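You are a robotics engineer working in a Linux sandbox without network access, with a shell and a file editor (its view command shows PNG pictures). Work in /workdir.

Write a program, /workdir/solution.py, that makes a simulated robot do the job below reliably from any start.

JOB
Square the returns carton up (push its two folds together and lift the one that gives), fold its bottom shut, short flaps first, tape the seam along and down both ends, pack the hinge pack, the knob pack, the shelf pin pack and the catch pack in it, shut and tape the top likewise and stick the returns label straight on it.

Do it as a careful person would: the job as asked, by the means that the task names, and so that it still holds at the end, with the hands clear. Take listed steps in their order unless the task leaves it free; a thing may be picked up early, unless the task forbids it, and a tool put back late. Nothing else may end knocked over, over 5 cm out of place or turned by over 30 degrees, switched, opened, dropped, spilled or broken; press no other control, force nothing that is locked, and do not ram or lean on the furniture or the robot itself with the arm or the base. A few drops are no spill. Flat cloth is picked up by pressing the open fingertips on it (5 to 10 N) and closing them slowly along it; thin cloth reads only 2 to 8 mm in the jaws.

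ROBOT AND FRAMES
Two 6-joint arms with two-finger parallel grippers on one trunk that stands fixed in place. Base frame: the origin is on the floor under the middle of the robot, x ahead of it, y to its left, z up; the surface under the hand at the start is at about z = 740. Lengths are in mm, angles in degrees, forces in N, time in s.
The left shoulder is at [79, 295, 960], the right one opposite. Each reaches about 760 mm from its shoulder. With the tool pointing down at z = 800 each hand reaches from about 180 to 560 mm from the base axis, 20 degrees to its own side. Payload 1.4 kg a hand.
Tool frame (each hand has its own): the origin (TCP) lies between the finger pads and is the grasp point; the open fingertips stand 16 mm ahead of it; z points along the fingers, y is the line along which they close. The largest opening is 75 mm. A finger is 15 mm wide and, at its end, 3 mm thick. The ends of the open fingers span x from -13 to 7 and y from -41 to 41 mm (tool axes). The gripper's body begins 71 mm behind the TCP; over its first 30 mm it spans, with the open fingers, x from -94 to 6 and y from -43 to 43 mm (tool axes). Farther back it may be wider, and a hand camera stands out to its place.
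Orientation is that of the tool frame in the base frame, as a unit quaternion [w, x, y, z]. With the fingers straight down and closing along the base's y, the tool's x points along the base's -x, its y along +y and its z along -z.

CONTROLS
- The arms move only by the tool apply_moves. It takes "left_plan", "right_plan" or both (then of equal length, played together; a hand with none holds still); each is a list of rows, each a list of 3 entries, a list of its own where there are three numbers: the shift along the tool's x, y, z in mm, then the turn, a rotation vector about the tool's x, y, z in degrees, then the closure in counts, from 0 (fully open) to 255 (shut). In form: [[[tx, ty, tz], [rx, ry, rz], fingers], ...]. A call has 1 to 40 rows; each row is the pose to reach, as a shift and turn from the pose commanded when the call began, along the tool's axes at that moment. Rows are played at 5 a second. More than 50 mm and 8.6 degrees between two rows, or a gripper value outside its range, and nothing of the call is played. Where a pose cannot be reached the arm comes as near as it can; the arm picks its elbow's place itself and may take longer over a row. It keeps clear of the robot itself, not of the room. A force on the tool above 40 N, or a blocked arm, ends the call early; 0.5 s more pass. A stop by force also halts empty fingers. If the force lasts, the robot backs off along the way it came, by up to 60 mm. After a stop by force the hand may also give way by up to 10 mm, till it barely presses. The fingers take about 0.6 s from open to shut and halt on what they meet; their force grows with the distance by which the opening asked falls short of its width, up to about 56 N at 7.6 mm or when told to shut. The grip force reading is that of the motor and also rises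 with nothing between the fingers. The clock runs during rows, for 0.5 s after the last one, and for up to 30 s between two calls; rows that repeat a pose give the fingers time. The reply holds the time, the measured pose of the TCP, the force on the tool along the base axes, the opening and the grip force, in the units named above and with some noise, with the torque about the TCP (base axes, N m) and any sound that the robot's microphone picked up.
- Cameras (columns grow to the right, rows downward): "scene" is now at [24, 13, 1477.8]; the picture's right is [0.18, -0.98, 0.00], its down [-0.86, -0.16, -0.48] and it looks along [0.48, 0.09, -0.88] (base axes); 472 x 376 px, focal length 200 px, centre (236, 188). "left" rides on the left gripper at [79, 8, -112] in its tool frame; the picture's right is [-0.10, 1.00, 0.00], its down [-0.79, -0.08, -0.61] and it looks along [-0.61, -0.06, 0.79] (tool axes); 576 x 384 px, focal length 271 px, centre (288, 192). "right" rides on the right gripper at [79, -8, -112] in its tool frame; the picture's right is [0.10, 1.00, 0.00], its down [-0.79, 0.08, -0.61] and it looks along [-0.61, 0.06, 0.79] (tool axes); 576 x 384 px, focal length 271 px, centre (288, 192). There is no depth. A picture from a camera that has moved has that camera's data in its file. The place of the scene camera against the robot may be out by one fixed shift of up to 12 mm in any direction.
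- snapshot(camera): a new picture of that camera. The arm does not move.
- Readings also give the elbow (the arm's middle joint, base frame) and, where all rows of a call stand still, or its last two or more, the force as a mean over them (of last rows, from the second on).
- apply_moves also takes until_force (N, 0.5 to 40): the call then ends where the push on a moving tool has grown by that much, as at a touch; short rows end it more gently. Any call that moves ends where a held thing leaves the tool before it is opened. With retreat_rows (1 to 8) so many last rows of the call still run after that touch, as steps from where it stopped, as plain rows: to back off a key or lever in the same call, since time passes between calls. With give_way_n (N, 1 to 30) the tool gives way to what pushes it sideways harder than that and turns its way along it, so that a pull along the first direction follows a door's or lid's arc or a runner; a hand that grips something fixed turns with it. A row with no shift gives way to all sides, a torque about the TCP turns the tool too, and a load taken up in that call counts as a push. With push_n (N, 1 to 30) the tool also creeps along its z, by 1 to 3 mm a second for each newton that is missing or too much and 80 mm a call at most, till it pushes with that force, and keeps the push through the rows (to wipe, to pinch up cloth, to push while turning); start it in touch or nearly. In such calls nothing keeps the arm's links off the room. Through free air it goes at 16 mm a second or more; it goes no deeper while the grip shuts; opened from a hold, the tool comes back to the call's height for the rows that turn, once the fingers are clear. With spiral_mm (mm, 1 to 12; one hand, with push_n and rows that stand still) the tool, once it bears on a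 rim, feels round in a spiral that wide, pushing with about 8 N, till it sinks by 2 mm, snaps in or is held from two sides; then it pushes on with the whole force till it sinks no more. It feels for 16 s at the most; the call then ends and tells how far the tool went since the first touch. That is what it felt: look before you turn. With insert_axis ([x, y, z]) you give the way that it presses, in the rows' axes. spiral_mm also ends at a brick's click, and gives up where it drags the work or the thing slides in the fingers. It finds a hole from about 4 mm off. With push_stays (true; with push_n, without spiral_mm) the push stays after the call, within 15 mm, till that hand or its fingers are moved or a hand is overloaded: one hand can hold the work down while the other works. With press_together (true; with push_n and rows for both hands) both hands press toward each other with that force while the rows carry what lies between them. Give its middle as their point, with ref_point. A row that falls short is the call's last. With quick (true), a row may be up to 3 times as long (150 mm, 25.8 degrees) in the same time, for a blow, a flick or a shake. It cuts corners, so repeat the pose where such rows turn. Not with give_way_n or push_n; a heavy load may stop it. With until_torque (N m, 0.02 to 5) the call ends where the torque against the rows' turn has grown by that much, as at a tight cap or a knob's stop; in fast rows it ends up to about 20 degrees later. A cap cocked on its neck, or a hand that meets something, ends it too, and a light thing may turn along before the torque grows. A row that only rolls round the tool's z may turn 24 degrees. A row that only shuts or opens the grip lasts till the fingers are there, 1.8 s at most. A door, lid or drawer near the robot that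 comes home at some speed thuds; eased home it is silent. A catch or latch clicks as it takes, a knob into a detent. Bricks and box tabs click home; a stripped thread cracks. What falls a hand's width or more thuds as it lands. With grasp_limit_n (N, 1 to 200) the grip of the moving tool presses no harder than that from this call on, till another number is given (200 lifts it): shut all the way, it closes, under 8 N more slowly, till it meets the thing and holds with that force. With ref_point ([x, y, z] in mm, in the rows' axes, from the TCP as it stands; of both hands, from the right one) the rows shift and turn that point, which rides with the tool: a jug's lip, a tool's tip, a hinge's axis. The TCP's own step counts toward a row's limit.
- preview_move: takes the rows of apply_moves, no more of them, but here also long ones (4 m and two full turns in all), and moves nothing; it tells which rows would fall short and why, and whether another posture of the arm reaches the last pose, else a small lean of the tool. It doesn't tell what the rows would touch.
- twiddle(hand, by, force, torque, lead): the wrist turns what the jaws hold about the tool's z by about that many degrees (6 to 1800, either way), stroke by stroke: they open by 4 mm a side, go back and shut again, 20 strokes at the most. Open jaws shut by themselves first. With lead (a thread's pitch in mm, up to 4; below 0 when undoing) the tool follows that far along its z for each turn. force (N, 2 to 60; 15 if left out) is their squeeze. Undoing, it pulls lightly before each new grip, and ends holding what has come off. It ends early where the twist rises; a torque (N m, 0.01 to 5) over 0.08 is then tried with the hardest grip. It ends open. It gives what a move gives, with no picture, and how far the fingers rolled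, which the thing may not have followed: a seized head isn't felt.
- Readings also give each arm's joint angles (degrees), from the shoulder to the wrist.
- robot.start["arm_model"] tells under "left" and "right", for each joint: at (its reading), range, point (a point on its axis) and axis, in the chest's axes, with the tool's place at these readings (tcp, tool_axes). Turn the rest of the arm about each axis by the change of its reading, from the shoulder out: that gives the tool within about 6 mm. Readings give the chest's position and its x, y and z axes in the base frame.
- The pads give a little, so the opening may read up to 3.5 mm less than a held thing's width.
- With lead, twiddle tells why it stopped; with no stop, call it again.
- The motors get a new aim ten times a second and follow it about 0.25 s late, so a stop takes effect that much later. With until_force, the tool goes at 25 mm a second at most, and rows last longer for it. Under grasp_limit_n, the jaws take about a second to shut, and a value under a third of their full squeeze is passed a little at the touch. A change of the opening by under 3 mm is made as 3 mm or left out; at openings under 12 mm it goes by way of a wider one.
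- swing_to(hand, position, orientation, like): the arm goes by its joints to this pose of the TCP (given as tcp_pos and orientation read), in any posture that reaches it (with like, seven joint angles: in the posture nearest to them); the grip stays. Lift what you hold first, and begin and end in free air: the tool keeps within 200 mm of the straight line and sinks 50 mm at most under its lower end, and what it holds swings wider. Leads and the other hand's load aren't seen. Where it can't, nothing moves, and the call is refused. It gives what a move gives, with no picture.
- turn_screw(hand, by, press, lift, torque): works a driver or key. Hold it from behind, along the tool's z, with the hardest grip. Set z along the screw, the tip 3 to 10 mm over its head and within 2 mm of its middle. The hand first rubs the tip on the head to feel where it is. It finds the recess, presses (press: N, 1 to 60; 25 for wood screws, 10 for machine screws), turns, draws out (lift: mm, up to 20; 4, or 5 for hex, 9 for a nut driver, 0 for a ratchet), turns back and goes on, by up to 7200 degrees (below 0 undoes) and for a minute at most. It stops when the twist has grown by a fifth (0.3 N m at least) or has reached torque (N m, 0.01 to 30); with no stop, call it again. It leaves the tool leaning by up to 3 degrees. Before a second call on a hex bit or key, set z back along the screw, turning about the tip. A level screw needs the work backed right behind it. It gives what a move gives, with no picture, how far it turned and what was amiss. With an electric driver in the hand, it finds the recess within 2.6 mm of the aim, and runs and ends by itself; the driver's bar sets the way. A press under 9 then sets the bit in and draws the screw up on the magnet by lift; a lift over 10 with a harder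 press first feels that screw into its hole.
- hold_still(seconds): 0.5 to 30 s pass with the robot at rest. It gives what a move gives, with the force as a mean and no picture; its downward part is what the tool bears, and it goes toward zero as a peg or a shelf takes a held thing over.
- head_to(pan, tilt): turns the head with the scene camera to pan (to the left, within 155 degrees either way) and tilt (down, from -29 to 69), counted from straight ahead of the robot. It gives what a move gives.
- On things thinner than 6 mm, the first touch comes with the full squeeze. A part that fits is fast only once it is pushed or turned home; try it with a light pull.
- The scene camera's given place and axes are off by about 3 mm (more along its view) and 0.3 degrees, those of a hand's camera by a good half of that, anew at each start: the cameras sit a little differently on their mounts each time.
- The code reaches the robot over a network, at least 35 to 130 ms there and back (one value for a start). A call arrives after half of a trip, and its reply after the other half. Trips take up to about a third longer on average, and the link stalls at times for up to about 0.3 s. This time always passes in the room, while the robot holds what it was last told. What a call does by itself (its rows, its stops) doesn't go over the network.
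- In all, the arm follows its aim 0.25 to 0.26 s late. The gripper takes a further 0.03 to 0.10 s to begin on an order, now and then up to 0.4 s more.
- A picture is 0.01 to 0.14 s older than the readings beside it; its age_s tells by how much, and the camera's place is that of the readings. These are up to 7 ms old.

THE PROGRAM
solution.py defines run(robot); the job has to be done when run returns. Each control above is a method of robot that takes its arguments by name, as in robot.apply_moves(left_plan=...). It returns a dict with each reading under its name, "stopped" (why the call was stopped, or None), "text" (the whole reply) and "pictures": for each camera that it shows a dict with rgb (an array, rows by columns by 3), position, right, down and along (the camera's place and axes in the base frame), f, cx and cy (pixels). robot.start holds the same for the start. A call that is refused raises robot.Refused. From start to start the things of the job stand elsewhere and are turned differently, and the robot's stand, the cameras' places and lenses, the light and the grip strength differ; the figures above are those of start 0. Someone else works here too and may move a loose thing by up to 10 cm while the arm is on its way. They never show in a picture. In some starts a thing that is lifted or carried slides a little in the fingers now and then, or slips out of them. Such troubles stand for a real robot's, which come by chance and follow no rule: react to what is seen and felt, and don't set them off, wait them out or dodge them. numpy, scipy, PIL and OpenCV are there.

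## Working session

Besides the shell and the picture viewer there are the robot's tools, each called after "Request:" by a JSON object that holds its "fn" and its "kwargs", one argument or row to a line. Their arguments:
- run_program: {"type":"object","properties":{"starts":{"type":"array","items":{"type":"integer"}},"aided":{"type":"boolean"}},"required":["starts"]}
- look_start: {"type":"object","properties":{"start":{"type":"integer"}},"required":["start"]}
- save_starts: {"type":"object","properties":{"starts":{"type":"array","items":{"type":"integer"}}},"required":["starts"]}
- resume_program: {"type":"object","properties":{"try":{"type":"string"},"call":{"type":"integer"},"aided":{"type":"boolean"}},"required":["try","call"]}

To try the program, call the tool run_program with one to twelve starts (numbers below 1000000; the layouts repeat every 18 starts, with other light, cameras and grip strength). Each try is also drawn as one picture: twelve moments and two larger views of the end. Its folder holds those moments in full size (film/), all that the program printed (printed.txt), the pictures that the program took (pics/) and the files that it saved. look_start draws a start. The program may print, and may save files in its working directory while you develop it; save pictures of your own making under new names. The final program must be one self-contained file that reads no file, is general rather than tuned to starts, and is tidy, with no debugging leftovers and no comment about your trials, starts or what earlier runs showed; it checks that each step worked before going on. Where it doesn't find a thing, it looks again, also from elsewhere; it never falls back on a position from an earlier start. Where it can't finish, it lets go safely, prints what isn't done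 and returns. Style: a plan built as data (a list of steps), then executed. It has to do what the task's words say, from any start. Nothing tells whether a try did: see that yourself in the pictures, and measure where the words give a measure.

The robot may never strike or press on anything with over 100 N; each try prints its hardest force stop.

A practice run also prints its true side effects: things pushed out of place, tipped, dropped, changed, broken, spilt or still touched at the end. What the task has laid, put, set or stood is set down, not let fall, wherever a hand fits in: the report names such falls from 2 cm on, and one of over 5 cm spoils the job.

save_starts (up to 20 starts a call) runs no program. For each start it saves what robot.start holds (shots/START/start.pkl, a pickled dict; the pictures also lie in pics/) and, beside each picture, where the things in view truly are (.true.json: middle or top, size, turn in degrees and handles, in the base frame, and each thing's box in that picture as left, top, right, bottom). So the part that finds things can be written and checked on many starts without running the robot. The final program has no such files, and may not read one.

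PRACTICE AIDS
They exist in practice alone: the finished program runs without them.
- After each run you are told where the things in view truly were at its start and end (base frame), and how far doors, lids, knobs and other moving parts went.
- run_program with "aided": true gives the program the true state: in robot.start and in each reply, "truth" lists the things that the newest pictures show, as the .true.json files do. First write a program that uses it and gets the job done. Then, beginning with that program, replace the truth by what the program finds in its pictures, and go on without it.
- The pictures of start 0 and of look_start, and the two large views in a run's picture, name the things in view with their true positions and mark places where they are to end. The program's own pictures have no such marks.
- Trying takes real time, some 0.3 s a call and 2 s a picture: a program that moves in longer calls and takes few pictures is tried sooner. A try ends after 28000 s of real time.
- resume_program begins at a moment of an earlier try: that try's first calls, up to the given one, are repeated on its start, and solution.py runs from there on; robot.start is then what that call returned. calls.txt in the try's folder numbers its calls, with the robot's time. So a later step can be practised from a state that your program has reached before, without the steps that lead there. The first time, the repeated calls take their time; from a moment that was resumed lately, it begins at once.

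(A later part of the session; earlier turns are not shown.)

```bash
cd /workdir; sed -n 1,420p src/i_steps.py
```

```text
from h_look import *


# ---------------------------------------------------------------- the steps of the job

def leaning(toward, deg, side):
    """The tool points down, its tip leaning toward a direction; the fingers close along side."""
    return axes(-Z * cosd(deg) + unit(toward) * sind(deg), side)


RAMP, RAMP_POINT = unit((1, 0, 1)), vec(-31, 0, -6)
TIP_CORNERS = np.array([(x, y, 16.0) for x in (-8, 7) for y in (-3, 3)])


def touching(spot, normal, R):
    """Tool poses that put the shut fingertips on a spot of a face."""
    depth = -(((TIP_CORNERS - TIP) @ np.swapaxes(R, -1, -2)) @ normal).min(axis=-1)
    return placed(TIP, spot + depth[..., None] * normal, R)


def slant(R, normal):
    """The angle between the fingers and the way into a face."""
    return np.degrees(np.arccos(np.clip(-R[..., 2] @ normal, -1, 1)))


FINGER_EDGES = np.vstack([line((a, y * 3, 16), (b, y * 14, -20), 13) for a, b in ((-8, -45), (7, 9)) for y in (1, -1)])


def press(flap, angle, reach=58.0):
    """Poses, their costs and the force with which shut fingers push on a flap's face, or hook over its edge."""
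    points = (FINGER_EDGES - TIP) @ np.swapaxes(flap.R.T @ ATTITUDES, -1, -2)
    over = points[..., 0] < Carton.FLAP - reach
    depth = -np.where(over, points[..., 2], 0).min(axis=1)
    good = (depth < 28) & (slant(ATTITUDES, flap.R[:, 2]) < 115)
    R, depth = ATTITUDES[good], depth[good]
    poses = placed(TIP, flap @ (vec(reach, 0, 2) + depth[:, None] * Z), R)
    force = -flap.R[:, 2] * np.interp(angle, (0, 40), (100, 320)) / reach
    return poses, slant(R, flap.R[:, 2]) ** 2 / 400, force


def wedge(flap, angle):
    """The same for the slanted backs of the fingers bearing down on its edge, which pins the carton to the table."""
    inward = flap.R[:, 0] * sind(angle) - flap.R[:, 2] * cosd(angle)
    ramp, best = ATTITUDES @ RAMP, min(22, 72 - angle)
    slope = atan2d(ramp[:, 2], ramp @ inward)
    good = (np.abs(slope - best) < 10) & (ramp @ inward > 0.6)
    R, ramp, slope = ATTITUDES[good], ramp[good], slope[good, None]
    normal = Z * cosd(slope) - inward * sind(slope)
    edge = flap @ (X * Carton.FLAP) + Z * Carton.FLAP * (1 - cosd(min(angle, 0)))
    lift = 9 * np.abs((R[..., 1] * normal).sum(-1, keepdims=True)) + 1
    cost = (slope[:, 0] - best) ** 2 / 20 + 20 * (ramp @ flap.R[:, 1]) ** 2 + 20 * R[:, 2, 1] ** 2
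    return placed(RAMP_POINT, edge + normal * lift, R), cost, inward * 1.6 - Z * 3.5


def rest_angle(folded):
    """Where a flap springs back to."""
    return 0.65 * (folded - 15)


def hover(pose):
    """The shift to where the tool waits over a pose, clear of the trunk."""
    return Z * 60 + X * np.maximum(0, 240 - pose.p[..., :1])


def way_out(pose):
    """The level shift that draws the fingers out from under a thing."""
    return -100 * unit(pose.R[..., 2] * (1, 1, 0) + 1e-9)


def bite(grips, kind):
    """The cost of each grip on a flap for letting its edge come near the roots of the fingers, where it jams."""
    leaf = box((Carton.FLAP / 2, 0, 0), (Carton.FLAP, Carton.SPAN[kind], 200))
    return strain(90, 8 + leaf.gaps(carried(grips, dots(line((-90, 0, -60), (10, 0, -60), 21)))).min(axis=-1))


def grasp(poses, cost, blocks, thing):
    """The stage of taking or leaving a thing from above."""
    up = hover(poses[:])
    return Stage(poses, cost, blocks + [WIDE_TRUNK], thing.width + 16, shifts=[Z * 24, Z * 12 + up / 2, up], leeway=5)


HEEL, EDGE = vec(7, 3, 16), vec(-1, 7.5, 16)


def fold_stop(off=0, up=0, force=0, down=0):
    """The left fingers as a stop for the flat carton's fold that stays down, in the frame of the table under it."""
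    pose = placed(HEEL, (-195 - off, -27, up), rot(X, 27) @ leaning(X, 35, -X))
    return Way(pose, 0, X * force - Z * down, HEEL * (1, -1, 1))


def fold_lift(angle, off=0, up=0, force=0, down=0):
    """The right fingers as they push the other fold and lift it through the angle."""
    spot = vec(30 + off + 160 * cosd(angle), -25, 3.5 + up + 160 * sind(angle))
    push = -force * vec(cosd(0.42 * angle), 0, sind(0.42 * angle)) - Z * down
    return Way(placed(EDGE, spot, leaning(-X, np.interp(angle, (20, 88), (35, 15)), -X)), 9, push, EDGE)


def gun_grip(facing, lean, back=0, depth=2, roll=0):
    """The tool's pose on the handle of a gun that is rolled so, with the camera toward the tape or away from it."""
    spot = np.multiply.outer(16 * facing - back, X) - np.multiply.outer(depth, Z)
    return Pose((-68, -18.5, 0), rot(X, -roll)) @ Pose(spot, rot(Y, -lean) @ rot(Z, 180 * facing) @ DOWN)


WORK_GRIP = gun_grip(1, 5)
# For each roll of the gun: the pitch, roll and height at which it is let go to come a quarter turn nearer to rights.
RIGHTING = {0: (0, 0, 29), 90: (0, 28, 55), -90: (0, -28, 53), 180: (21.2, -105, 54)}


def at_roller(s, z, tilt):
    """The gun's pose on the carton that has the roller at s along the seam and at height z, the handle tilted ahead."""
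    return placed(Gun.ROLLER, (s, 0, z), rot(Y, -tilt) @ np.column_stack([-Z, X, -Y]))


# Where each pack goes (along and across the seam), the end it is held by, the tool's lean on it, and its tilt.
SLOTS = {"hinge pack": (56, 40, -1, 12, 24), "knob pack": (-34, 43, 1, -7, 24),
         "shelf pin pack": (57, -23, -1, 13, 0), "catch pack": (-28, -23, 1, -4, -2)}


WORK_SPACE = box((420, -200, 800), (300, 500, 300))
FLAT = box((0, 0, 12), (384, 268, 0)).balls(20)


class Job(Eyes):
    def __init__(self, robot):
        super().__init__(robot)
        self.homes, self.parking, self.attempt = {}, None, 0

    def crowding(self, balls, *without):
        """The cost of each set of balls for coming close to the things on the table."""
        return strain(90, clearance(balls, self.blocks(self.table, *without)) - 4)

    def overhang(self, points):
        """The cost of each point for lying near the table's edge."""
        top = self.table.looks()[0]
        return strain(90, (top.half - np.abs(top.pose.inv() @ points))[..., :2].min(axis=-1))

    def both_to(self, poses, gap=0):
        if clearance(self.left.outline(poses[self.left], gap), [], self.right.outline()) < 30:
            self.aside(self.right)
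        self.travel(self.left, poses[self.left], gap, rest=0)
        self.travel(self.right, poses[self.right], gap)

    # ------------------------------------------------------------ picking and placing

    def pick(self, hand, thing, pose, grip=None):
        """Takes the thing up with the tool in the pose. Returns how far it has slipped.

        Fingers that come askew turn it into the given grip as they close."""
        gap = min(75, thing.width + 28)
        poses = pose + np.outer((0, 0.5, 1), hover(pose))
        stage = Stage(poses, 0, self.blocks(thing, self.table) + [WIDE_TRUNK], gap)
        if stage.clearance(hand, hand.arm.inverse(poses[:])[0]).min() < 12:
            gap = thing.width + 16
        self.travel(hand, pose + hover(pose), gap)
        pose, = self.confirm(thing, pose)
        thing.misses += 1
        self.go(hand, pose + hover(pose), pose + Z * 24, pose, step=11, rest=2)
        self.go(hand, Way(gap=0), rest=3, grasp_limit_n=thing.squeeze)
        if not -6 < hand.gap + 2 - thing.width < (14 if grip else 6):
            raise Failure(f"the {hand.name} hand has missed the {thing.name}")
        thing.rest, thing.misses = thing.pose, 0
        self.homes.setdefault(thing.name, thing.pose)
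        hand.hold(thing, grip or thing.pose.inv() @ pose)
        self.go(hand, pose + Z * 20, pose + hover(pose), step=11, rest=2)
        return self.check_grip(hand)

    def release(self, hand, path):
        """Lowers the held thing along the path of tool poses, lets go, and goes back or out from under it."""
        thing, under = hand.thing, abs(path[-1].R[2, 1]) > 0.7
        self.go(hand, *path[:-1], path[-1] + Z * 8, step=10, rest=1)
        hand.let_go()
        thing.pose = path[-1] @ hand.grip.inv()
        self.go(hand, path[-1], step=3, rest=2)
        self.go(hand, Way(gap=thing.width + (28 if thing is self.gun else 8)), rest=3, grasp_limit_n=200)
        self.go(hand, *[path[-1] + way_out(path[-1]) + Z * up for up in (0, 60)] if under else path[-2::-1], step=14, rest=1)
        thing.settle()

    def put(self, hand, place):
        self.travel(hand, place @ hand.grip + hover(place @ hand.grip))
        self.check_grip(hand)
        pose = place @ hand.grip
        self.release(hand, [pose + hover(pose), pose + Z * 24, pose])

    def drag(self, hand, thing, top, shift, press):
        """Draws the thing along under the shut fingertips, which bear on the point top."""
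        R, blocks = ATTITUDES[slant(ATTITUDES, Z) < 45], self.blocks(thing) + [WIDE_TRUNK]
        stages = [Stage(touching(top + part * shift, Z, R), slant(R, Z) ** 2 / 300, blocks, shifts=[Z * 30])
                  for part in (0, 0.5, 1)]
        path = self.plan(hand, stages, f"draw the {thing.name} out", smooth=4)
        self.aside(self.other(hand))
        self.travel(hand, path[0] + Z * 30, 0)
        path = self.confirm(thing, *path)
        self.go(hand, path[0] + Z * 8, Way(path[0], push=-press * Z, at=TIP), step=8, rest=2)
        self.go(hand, *[Way(pose, push=press * (0.45 * unit(shift) - Z), at=TIP) for pose in path[1:]], step=8, rest=2)
        self.go(hand, Way(path[-1]), path[-1] + Z * 30, step=12, rest=1)
        thing.pose, thing.misses = thing.pose + shift, 0
        self.look(thing)

    # ------------------------------------------------------------ the tape gun

    def move_gun(self, places, cost, count=60):
        """Takes the gun as it lies, and lays it at the best of the places."""
        hand, gun, blocks = self.right, self.gun, self.blocks(self.gun)
        facing, lean, back, skew = grid((0, 1), range(-55, 56, 10), (0, 14, 28), (0, -25, 25))
        grips, takes = (gun_grip(facing, lean, back, np.where(skew, -6, 2), gun.roll + off) for off in (0, skew))
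        effort = (lean - np.where(facing, 10, 30)) ** 2 / 100 + back ** 2 / 30 + skew ** 2 / 20
        effort += strain(90, 8 + clearance(carried(grips, hand.tool(50)), gun.parts[1:]))
        effort += 4 * strain(90, 6 + clearance(carried(grips, hand.tool(50)), [Gun.SIDE] * bool(gun.roll)))
        best = np.argsort(rate(hand, [grasp(gun.pose @ takes, effort, blocks, gun)]))[:20]
        place, grip = grid(np.argsort(cost)[:count], best).astype(int)
        stages = [grasp(gun.pose @ takes[grip], effort[grip], blocks, gun), grasp(places[place] @ grips[grip], cost[place], blocks, gun)]
        stages[1].shifts += [way_out(stages[1].poses)] * bool(gun.roll)
        _, k = self.best_grip(stages, "move the tape gun", [hand])
        self.pick(hand, gun, stages[0].poses[k], grips[grip[k]] if skew[grip[k]] else None)
        gun.rest = places[place[k]]
        self.put(hand, gun.rest)
        self.look(gun)

    def fetch_gun(self):
        """Brings a fallen gun into the open: a quarter turn nearer to lying on its side plate, or else by dragging it."""
        gun, (pitch, roll, height) = self.gun, RIGHTING[self.gun.roll]
        x, y, yaw = grid(range(320, 501, 30), range(-640, -399, 30), range(-180, 180, 15))
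        places = level(x, y, TABLE + height, yaw) @ Pose(R=rot(Y, -pitch) @ rot(X, roll))
        cost = self.crowding(carried(places, gun.at(Pose()).balls(40) + (0, 0, 0, 25)), gun) + wrap(yaw - 20) ** 2 / 1000
        cost += sum(self.overhang(places.p + shift) for shift in (-70 * X, -70 * Y)) + ((x - 400) ** 2 + (y + 540) ** 2) / 2000
        try:
            self.move_gun(places, cost, len(x))
        except NoRoom:
            top = gun.pose @ Gun.TAPE + Z * (53 if gun.roll % 180 else 25)
            self.drag(self.right, gun, top, 90 * unit((vec(300, -500, 0) - top) * (1, 1, 0)), 15)

    def lay_gun(self, places, cost):
        """Lays the gun at the best of the places, by way of others if it lies awkwardly."""
        gun, cramped = self.gun, False
        for _ in range(10):
            try:
                if gun.roll or cramped:
                    self.fetch_gun()
                    cramped = False
                    continue
                self.move_gun(places, cost)
                if max(gun.pose.distance(gun.rest)) < 15:
                    return
            except (NoRoom, Moved) as trouble:
                cramped = isinstance(trouble, NoRoom)
        raise Failure("the tape gun does not lie where it should")

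    def park_gun(self):
        """Lays the gun clear of the work, and turned so that it can be taken up for taping."""
        gun = self.gun
        if self.parking and max(gun.pose.distance(self.parking)) < 25:
            return
        x, y, yaw = grid(range(280, 600, 10), range(-720, -440, 10), range(-130, 71, 10))
        places = level(x, y, TABLE + 29, yaw)
        cost = self.overhang(places @ gun.balance + Z) + self.overhang(places @ gun.balance - 20 * X)
        cost += ((x - 350) ** 2 + (y + 640) ** 2) / 3000
        cost += np.maximum(0, 130 - WORK_SPACE.gaps(carried(places, gun.at(Pose()).balls(60))).min(axis=1)) ** 2 / 400
        cost = rate(self.right, [Stage(places @ WORK_GRIP, cost, self.blocks(gun), 50, shifts=[Z * 60],
                                       load=gun.at(WORK_GRIP.inv() + Z * -10).balls(60))])
        self.lay_gun(places, cost)
        self.parking = gun.pose

    def return_gun(self):
        """Lays the gun back where it was, or as near as the carton lets it."""
        gun, home = self.gun, self.homes[self.gun.name]
        x, y, turn = grid(range(-24, 25, 8), range(-24, 25, 8), range(-15, 16, 5))
        places = level(home.p[0] + x, home.p[1] + y, home.p[2], home.yaw + turn)
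        balls = carried(places, gun.at(Pose()).balls() + (0, 0, 0, 6))
        if self.crowding(balls, gun).min() > 15:
            self.push_away()
        self.lay_gun(places, self.crowding(balls, gun) + (x ** 2 + y ** 2) / 100 + turn ** 2 / 50)

    def push_away(self):
        """Slides the finished carton to the left."""
        x, y, yaw = grid(range(360, 451, 10), range(-160, -79, 10), (-94, -90, -86))
        places = level(x, y, self.carton.pose.p[2], yaw)
        cost = self.crowding(carried(places, box((0, 0, 0), (330, 180, 100)).balls(30)), self.carton)
        self.turn(places[(cost + (x - 410) ** 2 / 300 + (y + 100) ** 2 / 100).argmin()], air=0)

    # ------------------------------------------------------------ squaring

    def flat_place(self):
        """The frame of the table under the flat carton."""
        return level(*self.carton.sheared(88).pose.p[:2], TABLE, self.carton.pose.yaw)

    def squaring_place(self, *without, bother=8):
        """The best place to square the flat carton and to stand it up from, and its cost. Moving it costs bother."""
        now, blocks = self.flat_place(), self.blocks(self.carton, *without)
        x, y, yaw = np.column_stack([(*now.p[:2], now.yaw), grid(range(370, 461, 10), range(-270, -139, 10), range(-102, -85, 4))])
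        places = level(x, y, TABLE, yaw)
        cost = (x - 415) ** 2 / 200 + (y + 200) ** 2 / 600 + (yaw + 92) ** 2 / 30 + bother * (np.arange(len(x)) > 0)
        cost += np.maximum(0, 395 - x + 2 * (yaw + 90)) ** 2 / 6
        cost += self.crowding(carried(places, FLAT), self.carton, *without) + self.overhang(places @ (-70 * Y))
        for hand, ways in ((self.right, [fold_lift(2, 10, 10), fold_lift(2, 10, 40), fold_lift(86), fold_lift(136, 12)]),
                           (self.left, [fold_stop(14, 10), fold_stop(-12, 10), fold_stop(48, 160)])):
            cost = rate(hand, [Stage(places @ way.pose, cost / len(ways), blocks, way.gap, leeway=3) for way in ways])
        return places[cost.argmin()], cost.min()

    def make_room(self):
        """Moves packs to the left as long as they hinder the squaring."""
        packs = list(self.packs.values())
        ideal, least = self.squaring_place(*packs)
        while packs and self.squaring_place()[1] > least + 25:
            packs.sort(key=lambda pack: -norm(pack.pose.p - ideal @ (-150 * X)))
            x, y, yaw = grid(range(280, 541, 20), range(140, 381, 20), range(-90, 90, 30))
            places = level(x, y, packs[-1].pose.p[2], yaw)
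            self.carry(packs.pop(), places, (x - 380) ** 2 / 2000 + (y - 220) ** 2 / 2000)

    def slide_way(self, goal):
        """The flat carton's next place on its way to the goal, clear of the other things."""
        now = self.flat_place()
        x, y, yaw = np.column_stack([(*goal.p[:2], goal.yaw), grid(range(340, 481, 20), range(-320, -99, 20), now.yaw + np.arange(-45, 46, 15))])
        vias, cost = level(x, y, TABLE, yaw), np.zeros(len(x))
        wanted = min(12, clearance(carried(now, FLAT), self.blocks(self.table, self.carton)) - 1)
        for end in (now, goal):
            shift, turn = end.p - vias.p, wrap(end.yaw - yaw)
            cost += np.hypot(norm(shift), 2 * turn) + 10 * (norm(shift) > 1)
            for part in np.linspace(0, 1, 7)[:-1]:
                balls = carried(Pose(vias.p + part * shift, rot(Z, yaw + part * turn)), FLAT)
                cost += 30 * np.maximum(0, wanted - clearance(balls, self.blocks(self.table, self.carton)))
        cost[1:] += 1e4 * (np.hypot(norm(vias.p - now.p), 2 * wrap(yaw - now.yaw)) < 30)[1:]
        via = vias[cost.argmin()]
        return now.toward(via, min(1, 45 / (now.distance(via)[1] + 1e-6)))

    def slide(self, press=11.0):
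        """Slides the flat carton under both hands' fingertips to where there is room to square it."""
        self.look(self.carton)
        for count in range(8):
            now, (goal, cost) = self.flat_place(), self.squaring_place(bother=8 + 5 * count)
            if cost >= 1e3:
                raise NoRoom("there is no room to square the carton up")
            if max(now.distance(goal)) < 1 or self.carton.lean < 75:
                return
            end = self.slide_way(goal)
            frames = [now.toward(end, part) for part in np.linspace(0, 1, 4)]
            across = frames[1].R.T @ Y
            spot = across / np.abs(across / (150, 100, 1)).max()
            R, paths = ATTITUDES[slant(ATTITUDES, Z) < 40], {}
            for hand in self.hands:
                stages = [Stage(touching(frame @ (12 * Z - hand.arm.side * spot), Z, R), slant(R, Z) ** 2 / 300,
                                self.blocks(self.carton), shifts=[Z * 40]) for frame in frames]
                paths[hand] = self.plan(hand, stages, "slide the carton", smooth=4)
            self.both_to({hand: path[0] + Z * 40 for hand, path in paths.items()})
            self.confirm(self.carton)
            self.move({hand: [path[0] + Z * 10, Way(path[0], push=-press * Z, at=TIP)] for hand, path in paths.items()},
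                      step=8, rest=2)
            self.move({hand: [Way(pose, push=press * (0.35 * unit(pose @ TIP - path[0] @ TIP) - Z), at=TIP) for pose in path[1:]]
                       for hand, path in paths.items()}, step=8, rest=2)
            for _ in range(2):
                lags = {hand: (hand.aim.pose @ TIP - hand.pose() @ TIP) * (1, 1, 0) for hand in paths}
                self.move({hand: [Way(push=hand.aim.push + lag * min(0.4, 4 / (norm(lag) + 1e-6)), at=TIP)]
                           for hand, lag in lags.items()}, step=4, rest=1)
            self.move({hand: [Way(path[-1]), path[-1] + Z * 50] for hand, path in paths.items()}, step=12, rest=1)
            self.carton.pose = end @ now.inv() @ self.carton.pose
            self.look(self.carton)
            if max(self.flat_place().distance(end)) > 20:
                press = min(press + 4, 23)
        raise Failure("the flat carton does not slide")

    def square(self, shift=12):
        """Pushes the two folds together, lifts the one that gives, and bends it beyond square so that it stays."""
        left, right, carton = self.left, self.right, self.carton

        def play(stops, lifts, **options):
            self.move({hand: [way.within(frame) for way in ways]
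                       for hand, frame, ways in ((left, place + floor, stops), (right, place, lifts)) if ways}, **options)

        def lifted():
            return place.inv() @ (right.pose() @ EDGE) - fold_lift(start).pose @ EDGE

        if carton.lean < 12 or carton.stands:
            return
        flat = carton.lean > 83
        place, floor, start, slack, up = self.flat_place(), 0, 2 if flat else 90 - carton.lean, 0, 0
        self.travel(left, place @ fold_stop(12, 45).pose, 0, rest=0)
        self.travel(right, place @ fold_lift(start, 10, 40).pose, 9)
        place, = self.confirm(carton, place)
        carton.guesses = [carton.sheared(lean) for lean in (88, 75, 60, 45, 30, 10)]
        play([fold_stop(9, 20)], [fold_lift(start, 10, 20)], rest=1)
        play([fold_stop(9, 5), fold_stop(9, 5, 0, 12)], [fold_lift(start, 10, 5), fold_lift(start, 10, -4, 0, 12 * flat)],
             step=5, rest=2)
        gap, side, height = place.inv() @ (left.pose() @ HEEL) - fold_stop().pose @ HEEL
        place, floor = place @ Pose(X * gap), place.R @ vec(0, side, height)
        self.watch(f"floor {gap:.1f} {side:.1f} {height:.1f} sole {lifted()}")
        if flat:
            up = lifted()[2] + 2.5 + 1.5 * (self.attempt % 3)
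            play(None, [fold_lift(start, 10 - gap, up + 8), fold_lift(start, 10 - gap, up)], step=4, rest=1)
            play([fold_stop(0, 0, 1, 6)], [fold_lift(start, -15, up)], step=4, rest=2)
            slack = max(-10, lifted()[0])
            self.watch(f"floor slack {lifted()}")
        for angle, force in ((2, 9), (6, 12), (6, 16), (7, 21), (14, 16), (25, 13), (40, 9), (55, 6), (70, 5), (86, 4)):
            if angle >= start:
                play([fold_stop(0, 0, 0.8 * force, 6 if angle < 10 else 3)],
                     [fold_lift(angle, slack * (angle < 40), up * (angle < 10), force)], step=6, rest=1)
                self.watch(angle)
        play([fold_stop(-shift, 1.5, 3)] * 3,
             [fold_lift(86, shift, 0, 4), fold_lift(95, shift, -1, 3, 1), fold_lift(105, shift, -2, 2, 4)], step=10, rest=1)
        play([fold_stop(25 - shift, 5), fold_stop(60 - shift, 160), fold_stop(120 - shift, 200)], None)
        play(None, [fold_lift(angle, shift, -2, 0, 5) for angle in np.linspace(105, 136, 6)], step=8, rest=10)
        self.watch(136)
        play(None, [fold_lift(angle, shift, -1) for angle in np.linspace(136, 100, 7)]
             + [fold_lift(90, shift, 4), fold_lift(80, shift, 8), fold_lift(70, shift, 15), fold_lift(70, shift + 15, 60)],
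             step=10, rest=1)
        carton.pose, carton.lean = place @ Pose((shift - 78, 0, 84), rot(X, 90)), 0
        self.look(carton)
        if carton.lean > 12:
            raise Failure("the carton has not stayed square")

    # ------------------------------------------------------------ turning and moving the carton

    def work_place(self, height, bother=15):
        """Where the standing carton can be folded and taped. Moving it there costs bother."""
        now = self.carton.pose
        x, y, yaw = np.column_stack([(*now.p[:2], now.yaw), grid(range(390, 451, 10), range(-190, -99, 10), range(-94, -69, 4))])
        places = level(x, y, TABLE + height, yaw)
        cost = (x - 430) ** 2 / 100 + (y + 122) ** 2 / 300 + (yaw + 85) ** 2 / 20
        cost[0] += -bother if self.carton.stands and y[0] > -200 else 1e3
        cost += self.crowding(carried(places, box((0, 15, 40 - height / 2), (260, 220, 80 + height)).balls(30)), self.carton)
        stations = (165, 14, 3), (126, 65, 3), (-10, 64, 30), (-80, 63, 84), (-140, 36, 85), (-126, 4, 70), (-175, 22, 40)
        stages = [Stage(places @ at_roller(*station) @ WORK_GRIP, cost / 6, self.blocks(self.carton, self.table), 20,
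```

```bash
cd /workdir; sed -n 420,944p src/i_steps.py
```

```text
        stages = [Stage(places @ at_roller(*station) @ WORK_GRIP, cost / 6, self.blocks(self.carton, self.table), 20,
                        load=self.gun.at(WORK_GRIP.inv()).balls(40), leeway=8) for station in stations]
        return places[rate(self.right, stages).argmin()]

    def stand_up(self, goal=None):
        """Takes the lying carton by the flap on top of its near end and stands it at the goal with that end up."""
        carton, key, goal = self.carton, (1, Carton.LONG, 1), goal or self.work_place(134)
        if carton.stands:
            return
        hinge, yaw = carton.pose.inv() @ carton.flap(*key).p, carton.pose.yaw
        start, foot = carton.pose @ hinge, goal @ (0, -82, TABLE - goal.p[2])
        first, along, slew, side = grid((0, 10, 15, 20, 25, 30), range(-70, 71, 10), range(-80, 81, 5), (1, -1))
        path = [(placed(hinge, point, rot(Z, yaw) @ rot(X, 90 - angle)), bend) for point, angle, bend in (
            (start + Z * 8, 2, -first), (start + Z * 50, 17, -0.7 * first), (vec(*start[:2], TABLE + 250), 45, -0.4 * first - 3))]
        path += [(goal.turned(goal.R[:, 0], tilt, foot) + Z * up, bend)
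                 for tilt, up, bend in ((14, 24, -15), (13, 2, -15), (7, 0, -11), (0, 0, -6))]
        grips = placed(TIP, (Carton.FLAP - 24) * X + along[:, None] * Y, rot(Z, slew) @ axes(-X, side[:, None] * Z))
        stages = [Stage(twin.flap(*key, bend) @ grips, 0, self.blocks(carton) + twin.blocks(key), leeway=8)
                  for pose, bend in path for twin in [carton.at(pose)]]
        beside = stages[0].poses + Z * (start[2] - stages[0].poses.p[:, 2:])
        stages = [Stage(beside + carton.pose.R[:, 2] * 34, 0, self.blocks(), 54, leeway=3),
                  Stage(beside, first ** 2 / 60 + along ** 2 / 300 + slew ** 2 / 600 + bite(grips, Carton.LONG),
                        self.blocks(), 54, leeway=8), *stages,
                  Stage(stages[-1].poses + Z * 60, 0, self.blocks(carton) + carton.at(goal).blocks(), 40)]
        self.aside()
        hand, poses = self.plan_grip(stages, "stand the carton up")
        self.travel(hand, poses[0], 54)
        poses[1:4] = self.confirm(carton, *poses[1:4])
        carton.guesses = [carton.at(carton.pose), carton.at(goal)]
        self.go(hand, poses[1], step=12, rest=2)
        self.go(hand, Way(gap=24), Way(poses[2], 0), step=6, rest=4)
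        self.watch("pinched")
        hand.weight, hand.weight_at = 1.9, np.zeros(3)
        self.go(hand, *poses[3:6], step=14, turn=5, rest=3)
        self.watch("up")
        hand.let_go()
        for pose in poses[6:9]:
            self.go(hand, pose, step=6, turn=4, rest=2)
            self.watch("down")
        self.go(hand, Way(gap=40), rest=4)
        self.go(hand, poses[9], step=15, rest=1)
        carton.pose, carton.lean = goal, 0 if max(carton.angles.values()) > 60 else 14
        carton.fold(Carton.SHORT, 0), carton.fold(Carton.LONG, 0)
        self.look(carton)
        if not carton.stands:
            raise Failure("the carton has not stood up")

    def plan_turn(self, goal, air, squeeze=12.0):
        """The carton's poses on its way to the goal, and the paths of the fingertips that hold it by its end walls.

        The left hand's two spread fingertips turn it; the right hand's shut ones are the pivot."""
        left, right, carton = self.left, self.right, self.carton
        start, axis, gap = carton.pose, vec(0, 0, -4), 50
        corners = start.inv() @ carton.balls(1000)[:, :3]
        frames = [start.toward(goal, part, axis) for part in np.linspace(0, 1, 9)]
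        frames = [start, *[frame + Z * (TABLE + air - (frame @ corners)[:, 2].min()) for frame in frames], goal]
        gaps = [clearance(carton.at(frame).balls(), self.blocks(self.table, carton)) for frame in frames]
        if min(gaps[3:]) < min(6, gaps[0] - 4):
            raise NoRoom("there is no room to turn the carton")
        scenes = [self.blocks(carton) + carton.at(frame).blocks() for frame in frames]

        def stages(sign, R, cost, gap, rigid):
            for k, (frame, blocks) in enumerate(zip(frames, scenes)):
                out, turned = sign * frame.R[:, 0], (frame.R if rigid else rot(Z, frame.yaw)) @ R
                yield Stage(touching(frame @ (axis + X * sign * 114), out, turned), cost, blocks, gap,
                            shifts=[out * 25] * (k in (0, len(frames) - 1)))

        lean = np.arange(-45, 46, 5)
        drives = [list(stages(-1, rot(X, roll) @ axes(X, Y) @ rot(Y, lean), lean ** 2 / 100 + 10 * sind(roll) ** 2, gap, True))
                  for roll in range(0, 360, 15)]
        drive = self.plan(left, min(drives, key=lambda option: choose(left, option)[1]), "turn the carton", smooth=3)
        R = rot(Z, -start.yaw) @ ATTITUDES
        R = R[slant(R, X) < 55]
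        pivot = self.plan(right, list(stages(1, R, slant(R, X) ** 2 / 100, 0, False)), "turn the carton", smooth=12)
        return frames, {hand: [Way(pose, gap, -sign * squeeze * frame.R[:, 0], TIP) for pose, frame in zip(poses, frames)]
                        for hand, poses, gap, sign in ((left, drive, gap, -1), (right, pivot, 0, 1))}

    def turn(self, goal, air=20):
        """Takes the carton to the goal between the hands, and lets go at once if it does not come along."""
        carton, (frames, paths) = self.carton, self.plan_turn(goal, air)

        def loose(index, *offs):
            return {hand: [Way(path[index].pose - unit(path[index].push) * off, at=TIP) for off in offs]
                    for hand, path in paths.items()}

        for hand, ways in loose(0, 25).items():
            self.travel(hand, ways[0].pose, paths[hand][0].gap, rest=1)
        change, = self.confirm(carton, Pose())
        paths = {hand: [way.within(change) for way in path] for hand, path in paths.items()}
        carton.guesses = [carton.at(carton.pose), carton.at(goal), carton.at(goal + X * 100)]
        self.move(loose(0, 10), rest=2)
        self.move({hand: loose(0, 0)[hand] + path[:1] for hand, path in paths.items()}, step=6, rest=2)
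        for k in range(1, len(frames)):
            self.move({hand: path[k:k + 1] for hand, path in paths.items()}, step=10, turn=5, rest=1)
            if not self.follows(carton.at(change @ frames[k])):
                break
        self.move(loose(k, 0, 25), step=12, rest=1)
        carton.pose = change @ goal
        if k < len(frames) - 1:
            self.aside()
        self.look(carton)
        if carton.pose.distance(goal)[1] > 60:
            raise Failure("the carton has not turned")

    def realign(self):
        """After a mishap, brings the lying carton back to where it can be squared and stood up."""
        if self.attempt and self.carton.lean < 45 and not self.carton.stands:
            now, (goal, _) = self.flat_place(), self.squaring_place(bother=max(5, 35 - 10 * self.attempt))
            if max(now.distance(goal)) > 1:
                with contextlib.suppress(NoRoom):
                    self.turn(goal @ now.inv() @ self.carton.pose, air=0)

    def turn_over(self):
        """Lays the carton on its side, and stands it up again on its taped bottom."""
        carton = self.carton
        if carton.taped and carton.stands:
            self.turn(level(410, -180, TABLE + 84, -86) @ Pose(R=rot(X, -90)))
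        if carton.taped:
            carton.flip()
        self.realign()
        self.stand_up(level(385, -230, TABLE + 55, -88))

    def shift(self, height):
        """Moves the carton to where it can be shut: by its short flaps, as long as these stand up."""
        carton, folded = self.carton, self.carton.folded(Carton.SHORT) > 15
        goal = self.work_place(height, 30 if folded else 15)
        if max(carton.pose.distance(goal)) < 6 or carton.taped:
            return
        if folded:
            with contextlib.suppress(NoRoom):
                self.turn(goal, air=10)
            return
        frames = [carton.pose, carton.pose + Z * 14, carton.pose.toward(goal, 0.5) + Z * 14, goal + Z * 14, goal]
        bend, slew, face = grid((0, -12, -24), range(-80, 81, 10), (1, -1))
        grips = placed(TIP, (Carton.FLAP - 26) * X, rot(Z, slew) @ axes(-X, face[:, None] * Z))
        paths = {}
        for hand in self.hands:
            key = 1, Carton.SHORT, hand.arm.side
            stages = [Stage(twin.flap(*key, bend) @ grips, bend ** 2 / 200 + slew ** 2 / 2000 + bite(grips, Carton.SHORT) / 5,
                            self.blocks(carton) + twin.blocks(key), 40 * loose, shifts=[Z * 45] * loose)
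                      for twin, loose in zip(map(carton.at, frames), (1, 0, 0, 0, 1))]
            paths[hand] = self.plan_grip(stages, "move the carton", [hand])[1]
        self.both_to({hand: path[0] + Z * 45 for hand, path in paths.items()}, 50)
        for path, pose in zip(paths.values(), self.confirm(carton, *[path[0] for path in paths.values()])):
            path[0] = pose
        self.move({hand: path[:1] for hand, path in paths.items()}, step=10, rest=2)
        self.move({hand: [Way(gap=0)] for hand in paths}, rest=4)
        self.watch("pinched")
        self.move({hand: [Way(pose, push=4 * Z) for pose in path[1:4]] for hand, path in paths.items()}, step=8, rest=2)
        self.watch("lifted")
        self.move({hand: path[4:] for hand, path in paths.items()}, step=5, rest=2)
        self.move({hand: [Way(gap=30)] for hand in paths}, rest=3)
        self.move({hand: [path[4] + Z * 45] for hand, path in paths.items()}, step=12, rest=1)
        carton.pose = goal
        self.look(carton)
        if max(carton.pose.distance(goal)) > 20:
            raise Failure("the carton has not come along")

    # ------------------------------------------------------------ packing

    def pack_grips(self, pack, pose):
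        """The right hand's two poses on a pack that lies so, which suit its place in the carton."""
        length, _, height = pack.size
        end, lean = SLOTS[pack.name][2:4]
        return pose @ Pose(R=rot(Z, (0, 180))) @ Pose((end * (length / 2 - 14), 0, height / 2 - 3),
                                                      rot(Z, 180) @ DOWN @ rot(Y, lean))

    def takes(self, pack, places):
        """The cost for the right hand of taking the pack from each of the places, in each of its two grips."""
        grips = self.pack_grips(pack, places[:, None])
        stage = grasp(Pose(grips.p.reshape(-1, 3), grips[:].R.reshape(-1, 3, 3)), 0, self.blocks(pack), pack)
        return stage.poses, rate(self.right, [stage])

    def elbow_room(self, pack, places):
        """The cost of each place for leaving the fingers little room round the pack."""
        return self.crowding(carried(places, pack.at(Pose()).balls() + (0, 0, 0, 22)), pack) + self.overhang(places.p - 30 * X)

    def draw_out(self, pack):
        """Draws a pack that is hard to get at into the open."""
        ahead, side = grid(range(-80, 81, 10), range(-80, 81, 10))
        shifts = np.outer(ahead, X) + np.outer(side, Y)
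        cost = self.elbow_room(pack, pack.pose + shifts) + np.maximum(0, 280 - pack.pose.p[0] - ahead) ** 2 / 30
        cost += self.crowding(carried(pack.pose + shifts / 2, pack.at(Pose()).balls() + (0, 0, 0, -8)), pack)
        self.drag(self.hands[int(pack.pose.p[1] < -100)], pack, pack.pose @ (Z * pack.size[2] / 2),
                  shifts[(cost + (norm(shifts) - 45) ** 2 / 100).argmin()], 9)

    def carry(self, pack, places, cost):
        """Sets the pack down at the best of the places."""
        end, along, lean = grid((0, 180), range(-18, 19, 9), range(-40, 41, 10))
        grips = Pose(along[:, None] * X + Z * (pack.size[2] / 2 - 3), rot(Z, end) @ DOWN @ rot(Y, -lean))
        for drags_left in (2, 1, 0):
            taking = grasp(pack.pose @ grips, lean ** 2 / 400 + along ** 2 / 100, self.blocks(pack), pack)
            effort = np.min([rate(hand, [taking]) for hand in self.hands], axis=0)
            if effort.min() < 12 and pack.misses < 2 or not drags_left:
                break
            self.draw_out(pack)
        cost = cost + self.elbow_room(pack, places)
        place, turn, grip = grid(np.argsort(cost)[:30], (0, 180), np.argsort(effort)[:40]).astype(int)
        stages = [grasp(poses @ grips[grip], (cost[place] + effort[grip]) / 2, self.blocks(pack), pack)
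                  for poses in (pack.pose, places[place] @ Pose(R=rot(Z, turn)))]
        hand, (start, end) = self.plan_grip(stages, f"move the {pack.name}")
        place = end @ start.inv() @ pack.pose
        self.aside(self.other(hand))
        self.pick(hand, pack, start)
        self.put(hand, place)
        self.look(pack)

    def bring(self, pack):
        """Has the pack set down where the right hand can take it."""
        x, y, yaw = grid(range(300, 461, 20), range(-80, 81, 20), range(-90, 90, 15))
        places = level(x, y, pack.pose.p[2], yaw)
        self.carry(pack, places, 4 * self.takes(pack, places)[1].reshape(-1, 2).min(axis=1) + (x - 380) ** 2 / 3000)

    def stow(self, name):
        hand, pack, carton = self.right, self.packs[name], self.carton
        if pack not in self.things:
            return
        if pack.misses > 1 or self.takes(pack, pack.pose[None])[1].min() > 15:
            self.bring(pack)
        self.aside(self.left)
        poses, cost = self.takes(pack, pack.pose[None])
        if max(self.pick(hand, pack, poses[cost.argmin()])) > 10:
            raise Failure(f"the {name} has slipped")
        upright = Pose((-8, 0, 175), rot(Z, 180) @ DOWN @ rot(Y, 8))
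        self.travel(hand, carton.pose @ upright)
        self.check_grip(hand)
        self.confirm(carton)
        x, y, _, _, tilt = SLOTS[name]
        _, width, height = pack.size
        low = height / 2 * cosd(tilt) + width / 2 * abs(sind(tilt))
        end = self.pack_grips(pack, Pose((x, y, low - 47), rot(X, tilt)))[0]
        slope = Z - Y * 0.7 * sind(tilt)
        path = [upright, upright.toward(end + slope * 100, 0.55), end + slope * 60, end + Z * 20, end]
        self.release(hand, [carton.pose @ pose for pose in path])
        pack.pose = carton.pose @ Pose((x, y + 0.25 * tilt, height / 2 - 47))
        if not self.glance(pack) and not self.sees_inside(pack) and self.lies_outside(pack):
            raise Failure(f"the {name} is not in the carton")
        self.things.remove(pack)

    # ------------------------------------------------------------ folding flaps

    def flap_path(self, hand, kind, side, angles, back, contact, beside=None):
        """Waypoints for the shut fingers as they fold a flap of the upper end through the angles."""
        carton, stages, forces = self.carton, [], []
        beyond = Block(carton.pose @ Pose((-hand.arm.side * (205, 250)[kind], 0, 300)), (400, 900, 400))
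        for k, angle in enumerate(angles):
            twin = carton.at(carton.pose)
            twin.fold(kind, max(angle, carton.angles[1, kind, side]))
            poses, cost, force = contact(twin.flap(1, kind, side, angle), angle)
            others = beside and self.other(hand).outline(beside[k].pose, 0)
            stages.append(Stage(poses, cost, self.blocks(carton) + twin.blocks() + [beyond] * (not beside), 0, others,
                                shifts=[Z * 35] * (angle == back)))
            forces.append(force * (k > 1))
        return [Way(pose, 0, force, TIP) for pose, force in zip(self.plan(hand, stages, "fold the flaps"), forces)]

    def stroke(self, kind, angles, back, contact, rest, least):
        """Both hands push a pair of flaps through the angles, come back to one of them, and lift off."""
        if self.carton.folded(kind) >= least:
            return
        side = (-1, 1)[kind]
        first = self.flap_path(self.left, kind, side, angles, back, contact)
        paths = {self.left: first, self.right: self.flap_path(self.right, kind, -side, angles, back, contact, first)}
        self.both_to({hand: path[0].pose for hand, path in paths.items()})
        change, = self.confirm(self.carton, Pose())
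        paths = {hand: [way.within(change) for way in path] for hand, path in paths.items()}
        for k in range(1, len(angles)):
            self.move({hand: path[k:k + 1] for hand, path in paths.items()}, step=10, rest=1)
            self.watch(angles[k])
        k = angles.index(back)
        self.move({hand: [Way(way.pose, at=TIP) for way in path[:k - 1:-1]] + [path[k].pose + Z * 35]
                   for hand, path in paths.items()}, step=10, rest=1)
        self.carton.fold(kind, rest)
        self.look_at_flaps()
        if self.carton.folded(kind) < least:
            raise Failure("a flap has not stayed folded")

    def tip_short(self):
        self.stroke(Carton.SHORT, (-20, 0, 22, 44, 66), 22, wedge, 30, 16)

    def fold_short(self, over):
        self.stroke(Carton.SHORT, (12, 33, 55, 80, 100, 118, over), 80, press, rest_angle(over), 60)

    def straddle(self, hand, kind, spots, twin, others=None):
        """The pose in which the open fingertips hold a pair of flaps down, best at the first of the spots."""
        carton = self.carton
        index, lean, slew, flip = grid(range(len(spots)), range(-70, 71, 5), (-10, -5, 0, 5, 10), (1, -1))
        R = rot(Z, slew + 90 * kind - 90) @ rot(Y, lean) @ axes(-Z, flip[:, None] * Y)
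        top = np.column_stack([np.array(spots)[index.astype(int)], np.full(len(index), (51, 55)[kind])])
        poses = carton.pose @ touching(top, Z, R)
        blocks = self.blocks(carton) + twin.blocks(*[(1, k, side) for k in {0, kind} for side in (1, -1)])
        stage = Stage(poses, index + slew ** 2 / 20 + lean ** 2 / 400, blocks, 75, others, shifts=[Z * (45, 70)[kind]])
        return self.plan(hand, [stage], "hold the flaps down")[0]

    def plan_swing(self, side, angles, hands=None, others=None):
        """A hand and its poses that pinch a long flap and turn it through the angles and back to its rest."""
        carton, key = self.carton, (1, Carton.LONG, side)
        out, along, slew, face = grid((48, 58), (-84, -60, -30, 0, 30, 60, 84), range(-110, 111, 10), (1, -1))
        grips = placed(TIP, out[:, None] * X + along[:, None] * Y, rot(Z, slew) @ axes(-X, face[:, None] * Z))
        open_end = np.minimum((Carton.FLAP - out) / np.maximum(cosd(slew), 0.01),
                              (108 - along * np.sign(slew)) / np.maximum(np.abs(sind(slew)), 0.01))
        cost = (open_end - 24) ** 2 / 200 + bite(grips, Carton.LONG) / len(angles)
        blocks, stages = self.blocks(carton) + carton.blocks(key), []
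        for k, angle in enumerate([*angles, rest_angle(angles[-1])]):
            poses, loose = carton.flap(*key, angle) @ grips, k in (0, len(angles))
            stages.append(Stage(poses, cost, blocks, (4, 36)[loose], others if k < 3 else None,
                                shifts=[-50 * poses.R[..., 2]] * loose))
        return self.plan_grip(stages, "fold a long flap", hands)

    def fold_long(self, side):
        """Pinches a long flap and folds it in. For the first, the other hand holds the short flaps down."""
        carton, holder, key = self.carton, self.right, (1, Carton.LONG, side)
        angles = (carton.angles[key], 22, 45, 60, 74)
        if angles[0] >= 20:
            return
        if side == 1:
            twin = carton.at(carton.pose)
            twin.angles[key] = 45
            hold = self.straddle(holder, Carton.SHORT, [(0, y) for y in (-10, 0, -20, 10, -30, 20)], twin)
            hand, poses = self.plan_swing(side, angles, [self.left], holder.outline(hold, 75))
            self.aside(hand)
            self.travel(holder, hold + Z * 45, 75)
            hold, *poses = self.confirm(carton, hold, *poses)
            self.go(holder, hold - Z * 10, step=10, rest=2)
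            self.watch("held")
        else:
            hand, poses = self.plan_swing(side, angles)
            self.aside(self.other(hand))
        self.travel(hand, poses[0] @ Pose(-50 * Z), 40)
        if side != 1:
            poses = self.confirm(carton, *poses)
        self.go(hand, poses[0], step=12, rest=2)
        self.go(hand, Way(gap=0), rest=4)
        self.watch("pinched")
        self.go(hand, *poses[1:3], step=8, turn=5, rest=2)
        self.watch(45)
        if side == 1:
            self.go(holder, hold + Z * 35, step=15)
            self.aside(holder)
        self.go(hand, *poses[3:5], step=8, turn=5, rest=2)
        self.watch(74)
        self.go(hand, poses[3], poses[5], step=10, rest=1)
        self.go(hand, Way(gap=36), rest=3)
        self.go(hand, poses[5] @ Pose(-50 * Z), step=15, rest=1)
        carton.angles[key] = rest_angle(angles[-1])
        carton.fold(Carton.SHORT, 85)
        self.look_at_flaps()
        if carton.angles[key] < 20:
            raise Failure("a long flap has not stayed folded")

    def crease_long(self):
        self.stroke(Carton.LONG, (8, 32, 52, 72, 91), 52, press, 47, 40)

    # ------------------------------------------------------------ taping

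    def gun_at(self, *station):
        return self.carton.pose @ at_roller(*station[:3]) @ self.right.grip

    def roll(self, *stations):
        """Runs the roller through stations (s, z, tilt, push along the seam, push up), and sees that it gets to each."""
        hand, bias = self.right, np.zeros(3)
        at = hand.grip.inv() @ Gun.ROLLER
        for s, z, tilt, along, up in stations:
            pose, push = self.gun_at(s, z, tilt), self.carton.pose.R @ vec(along, 0, up)
            free = np.eye(3) - np.outer(push, push) / (push @ push + 1e-9)
            for limit in (40, 22, 16):
                self.go(hand, Way(pose + free @ bias, 0, push, at), step=9, turn=4, rest=1)
                lag = free @ (pose @ at - hand.pose() @ at)
                self.watch("roll")
                if norm(lag) > limit:
                    raise Failure("the tape gun is stuck")
                bias = free @ bias + 0.7 * lag * min(1, 15 / (norm(lag) + 1e-9))
                if norm(lag) < 8:
                    break

    def swept(self, *stations):
        return np.vstack([self.right.outline(self.gun_at(*station)) for station in stations])

    def pin(self, hand, spots, others):
        """The pose in which the shut fingers bear down on one of the spots on the shut carton."""
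        R = ATTITUDES[slant(ATTITUDES, Z) < 52]
        index, spot = grid(range(len(R)), range(len(spots))).astype(int)
        top = np.column_stack([spots, np.full(len(spots), 55)])
        stage = Stage(self.carton.pose @ touching(top[spot], Z, R[index]), slant(R[index], Z) ** 2 / 600,
                      self.blocks(), 0, others, shifts=[Z * 25])
        return self.plan(hand, [stage], "hold the carton", keep=600)[0]

    def tape(self):
        """Rolls one strip up the right end, along the seam and down the left end, while the left hand holds the carton."""
        left, right, carton, gun = self.left, self.right, self.carton, self.gun
        if carton.taped:
            return
        self.aside(left)
        if max(self.pick(right, gun, gun.pose @ WORK_GRIP)) > 8:
            raise Failure("the tape gun has slipped")
        twin = carton.at(carton.pose)
        twin.fold(Carton.LONG, 90)
        hold = self.straddle(left, Carton.LONG, [(x, 0) for x in (-70, -60, -80, -50)], twin, self.swept((30, 67, 3)))
        self.travel(left, hold + Z * 70, 75)
        hold, = self.confirm(carton, hold)
        self.go(left, hold + Z * 40, Way(hold + Z * 15, push=-8 * Z, at=TIP), Way(hold, push=-18 * Z, at=TIP),
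                step=8, rest=2)
        carton.guesses = [carton.at(carton.pose)]
        carton.fold(Carton.LONG, 90)
        self.travel(right, self.gun_at(165, 14, 3))
        self.glance(carton)
        self.check_grip(right)
        self.roll((140, 14, 3, 0, 0), (126, 14, 3, -7, 0), (126, 42, 3, -7, 0), (128, 70, 3, -1, 0), (100, 70, 3, 0, 0),
                  (92, 66, 3, 0, -8), (40, 66, 3, 0, -9))
        self.go(left, Way(hold), hold + Z * 50, step=12)
        self.aside(left)
        self.check_grip(right, 7)
        self.roll((-10, 64, 30, 0, -9), (-50, 63, 60, 0, -8), (-80, 63, 84, 0, -8), (-104, 63, 85, 0, -8),
                  (-110, 66, 85, 0, -1), (-140, 66, 85, 0, 0), (-140, 36, 85, 0, 0))
        last = (-126, 36, 85, 7, 0), (-126, 20, 78, 7, 0), (-126, 4, 70, 7, 0)
        pin = self.pin(left, grid((-85, -55, -20, 30), (-64, 0, 64)).T, self.swept((-140, 36, 85), *last))
        self.check_grip(right, 7)
        self.travel(left, pin + Z * 25, 0)
        self.go(left, pin, Way(pin, push=-16 * Z, at=TIP), step=8, rest=1)
        self.roll(*last)
        self.go(right, self.gun_at(-130, 6, 70), step=9, rest=1)
        self.go(left, Way(pin), pin + Z * 25, step=12)
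        self.aside(left)
        self.go(right, self.gun_at(-140, 6, 55), self.gun_at(-175, 22, 40), step=15, turn=6)
        carton.fold(Carton.SHORT, 90), carton.fold(Carton.LONG, 90)
        carton.taped = True
        self.go(right, self.gun_at(-175, 100, 30), step=15, turn=6, rest=1)
        self.put(right, gun.rest)

    def inspect_tape(self):
        carton = self.carton
        self.aside()
        carton.taped = False
        with contextlib.suppress(Moved):
            self.look(carton)
        carton.fold(Carton.SHORT, 90), carton.fold(Carton.LONG, 90)
        bare = self.bare_of_tape()
        if bare:
            raise Failure("there is no tape on the " + " and the ".join(bare))
        carton.taped = True

    # ------------------------------------------------------------ the label

    def label_place(self):
        """Where the label belongs: on the near half of the top."""
        return self.carton.pose @ Pose((0, -39, 55), rot(Z, -90)) @ Pose(-Label.mark)

    def label_holds(self, grip):
        """The left hand's poses as it lays the label, far end first, and backs off."""
        stations = ((40, 25, 0, 30), (40, 25, 0, 8), (40, 25, 0, 0), (25, 27, 0, 0), (12, 30, 0, 0), (4, 30, 0, 0),
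                    (4, 30, 26, 4), (4, 30, 60, 45))
        return [self.label_place() @ Pose((0, 100 - 100 * cosd(chord) - back, 100 * sind(chord) + up), rot(X, -tilt)) @ grip
                for chord, tilt, back, up in stations]

    def label_at(self, pose):
        """Whether the scene camera sees the label lying so."""
        label = Label("label", pose)
        found, shown = likeness(self.picture("scene"), label.looks()[0].balls(8)[:, :3], label.colour)
        return found.sum() > 0.4 * shown.sum() > 0

    def take_label(self):
        hand, offered = self.left, Feeder.LABEL.pose @ Pose(-Label.mark)
        if hand.thing or self.label_at(self.label_place()):
            return
        if not self.label_at(self.feeder.pose @ offered):
            self.look(self.feeder)
        tilt, slew, face = grid((15, 20, 25, 30), range(-60, 61, 10), (1, -1))
        grips, back = placed(TIP, (0, 0, 0), rot(Z, slew) @ axes(Y, face[:, None] * Z)), -self.feeder.pose.R[:, 1]
        start = self.feeder.pose @ offered @ Pose(R=rot(X, -tilt)) @ grips
        stages = [Stage(start, tilt / 10 + slew ** 2 / 200, self.blocks(self.feeder), 30, shifts=[back * 40, Z * 80])]
        stages += [Stage(poses, 0, self.blocks(self.carton)) for poses in self.label_holds(grips)]
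        _, (start, laying, *_) = self.plan_grip(stages, "take the label", [hand])
        self.travel(hand, start + back * 40, 30)
        start, = self.confirm(self.feeder, start)
        self.go(hand, start, step=8, rest=2)
        grip, now = self.label_holds(Pose())[0].inv() @ laying, hand.pose()
        miss = self.feeder.pose.R.T @ (now @ TIP - start @ TIP) * (1, 1, 0)
        grip = grip.turned(Z, rotvec(now.R @ start.R.T)[2], grip @ TIP) + miss
        self.go(hand, Way(gap=0), rest=4)
        self.go(hand, start + Z * 10 + back * 5, start + Z * 35 + back * 20, start + Z * 80 + back * 30, step=7, rest=1)
        hand.hold(Label("label", Pose()), grip)
        self.travel(hand, self.label_holds(grip)[0], without=[self.carton])
        if self.label_at(self.feeder.pose @ offered):
            hand.let_go()
            raise Failure("the label has stayed on the feeder")

    def stick_label(self):
        """Lays the label down, holds it with the right fingertips while the left ones slip out, and presses it on."""
        left, right, carton = self.left, self.right, self.carton
        if not left.thing:
            return
        holds, miss = self.label_holds(left.grip), np.zeros(3)
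        self.travel(left, holds[0], without=[carton])
        holds = self.confirm(carton, *holds)
        for pose in holds[1:2] + holds[1:6]:
            self.go(left, pose - miss, step=5, rest=2)
            self.watch(f"miss {left.pose().p - pose.p}")
            miss += 0.7 * (left.pose() @ TIP - pose @ TIP) * (1, 1, 0)
        left.let_go()
        pin = self.pin(right, [(12, -39)], left.outline())
        self.travel(right, pin + Z * 25, 0)
        self.go(right, pin, Way(pin, push=-14 * Z, at=TIP), step=8, rest=1)
        self.go(left, Way(gap=12), rest=3)
        self.go(left, holds[6] - miss, step=4, rest=2)
        self.go(left, holds[7], step=10)
        self.aside(left)
        self.go(right, Way(pin), pin + Z * 14, step=10)
        for along in (26, -12, -50):
            spot = pin + carton.pose.R[:, 0] * along
            self.go(right, spot + Z * 14, spot, Way(spot, push=-12 * Z, at=TIP), step=8, rest=2)
            self.go(right, Way(spot), spot + Z * 14, step=10)
        self.go(right, spot + Z * 40)

    def inspect_label(self):
        self.aside()
        self.look(self.carton)
        label = Label("label", self.label_place())
        label.turn = 30
        found, share = hunt(label, [self.picture("scene")], [], label.pose @ label.mark, 40)
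        place = self.label_place().inv() @ found.pose
        self.watch(f"label {share:.2f} {place @ label.mark - label.mark} {place.yaw:.1f}")
        if share < label.sure or abs(place.yaw) > 10:
            raise Failure("the label is not seen to lie straight on the carton")

    def watch(self, tag):
        pass
```

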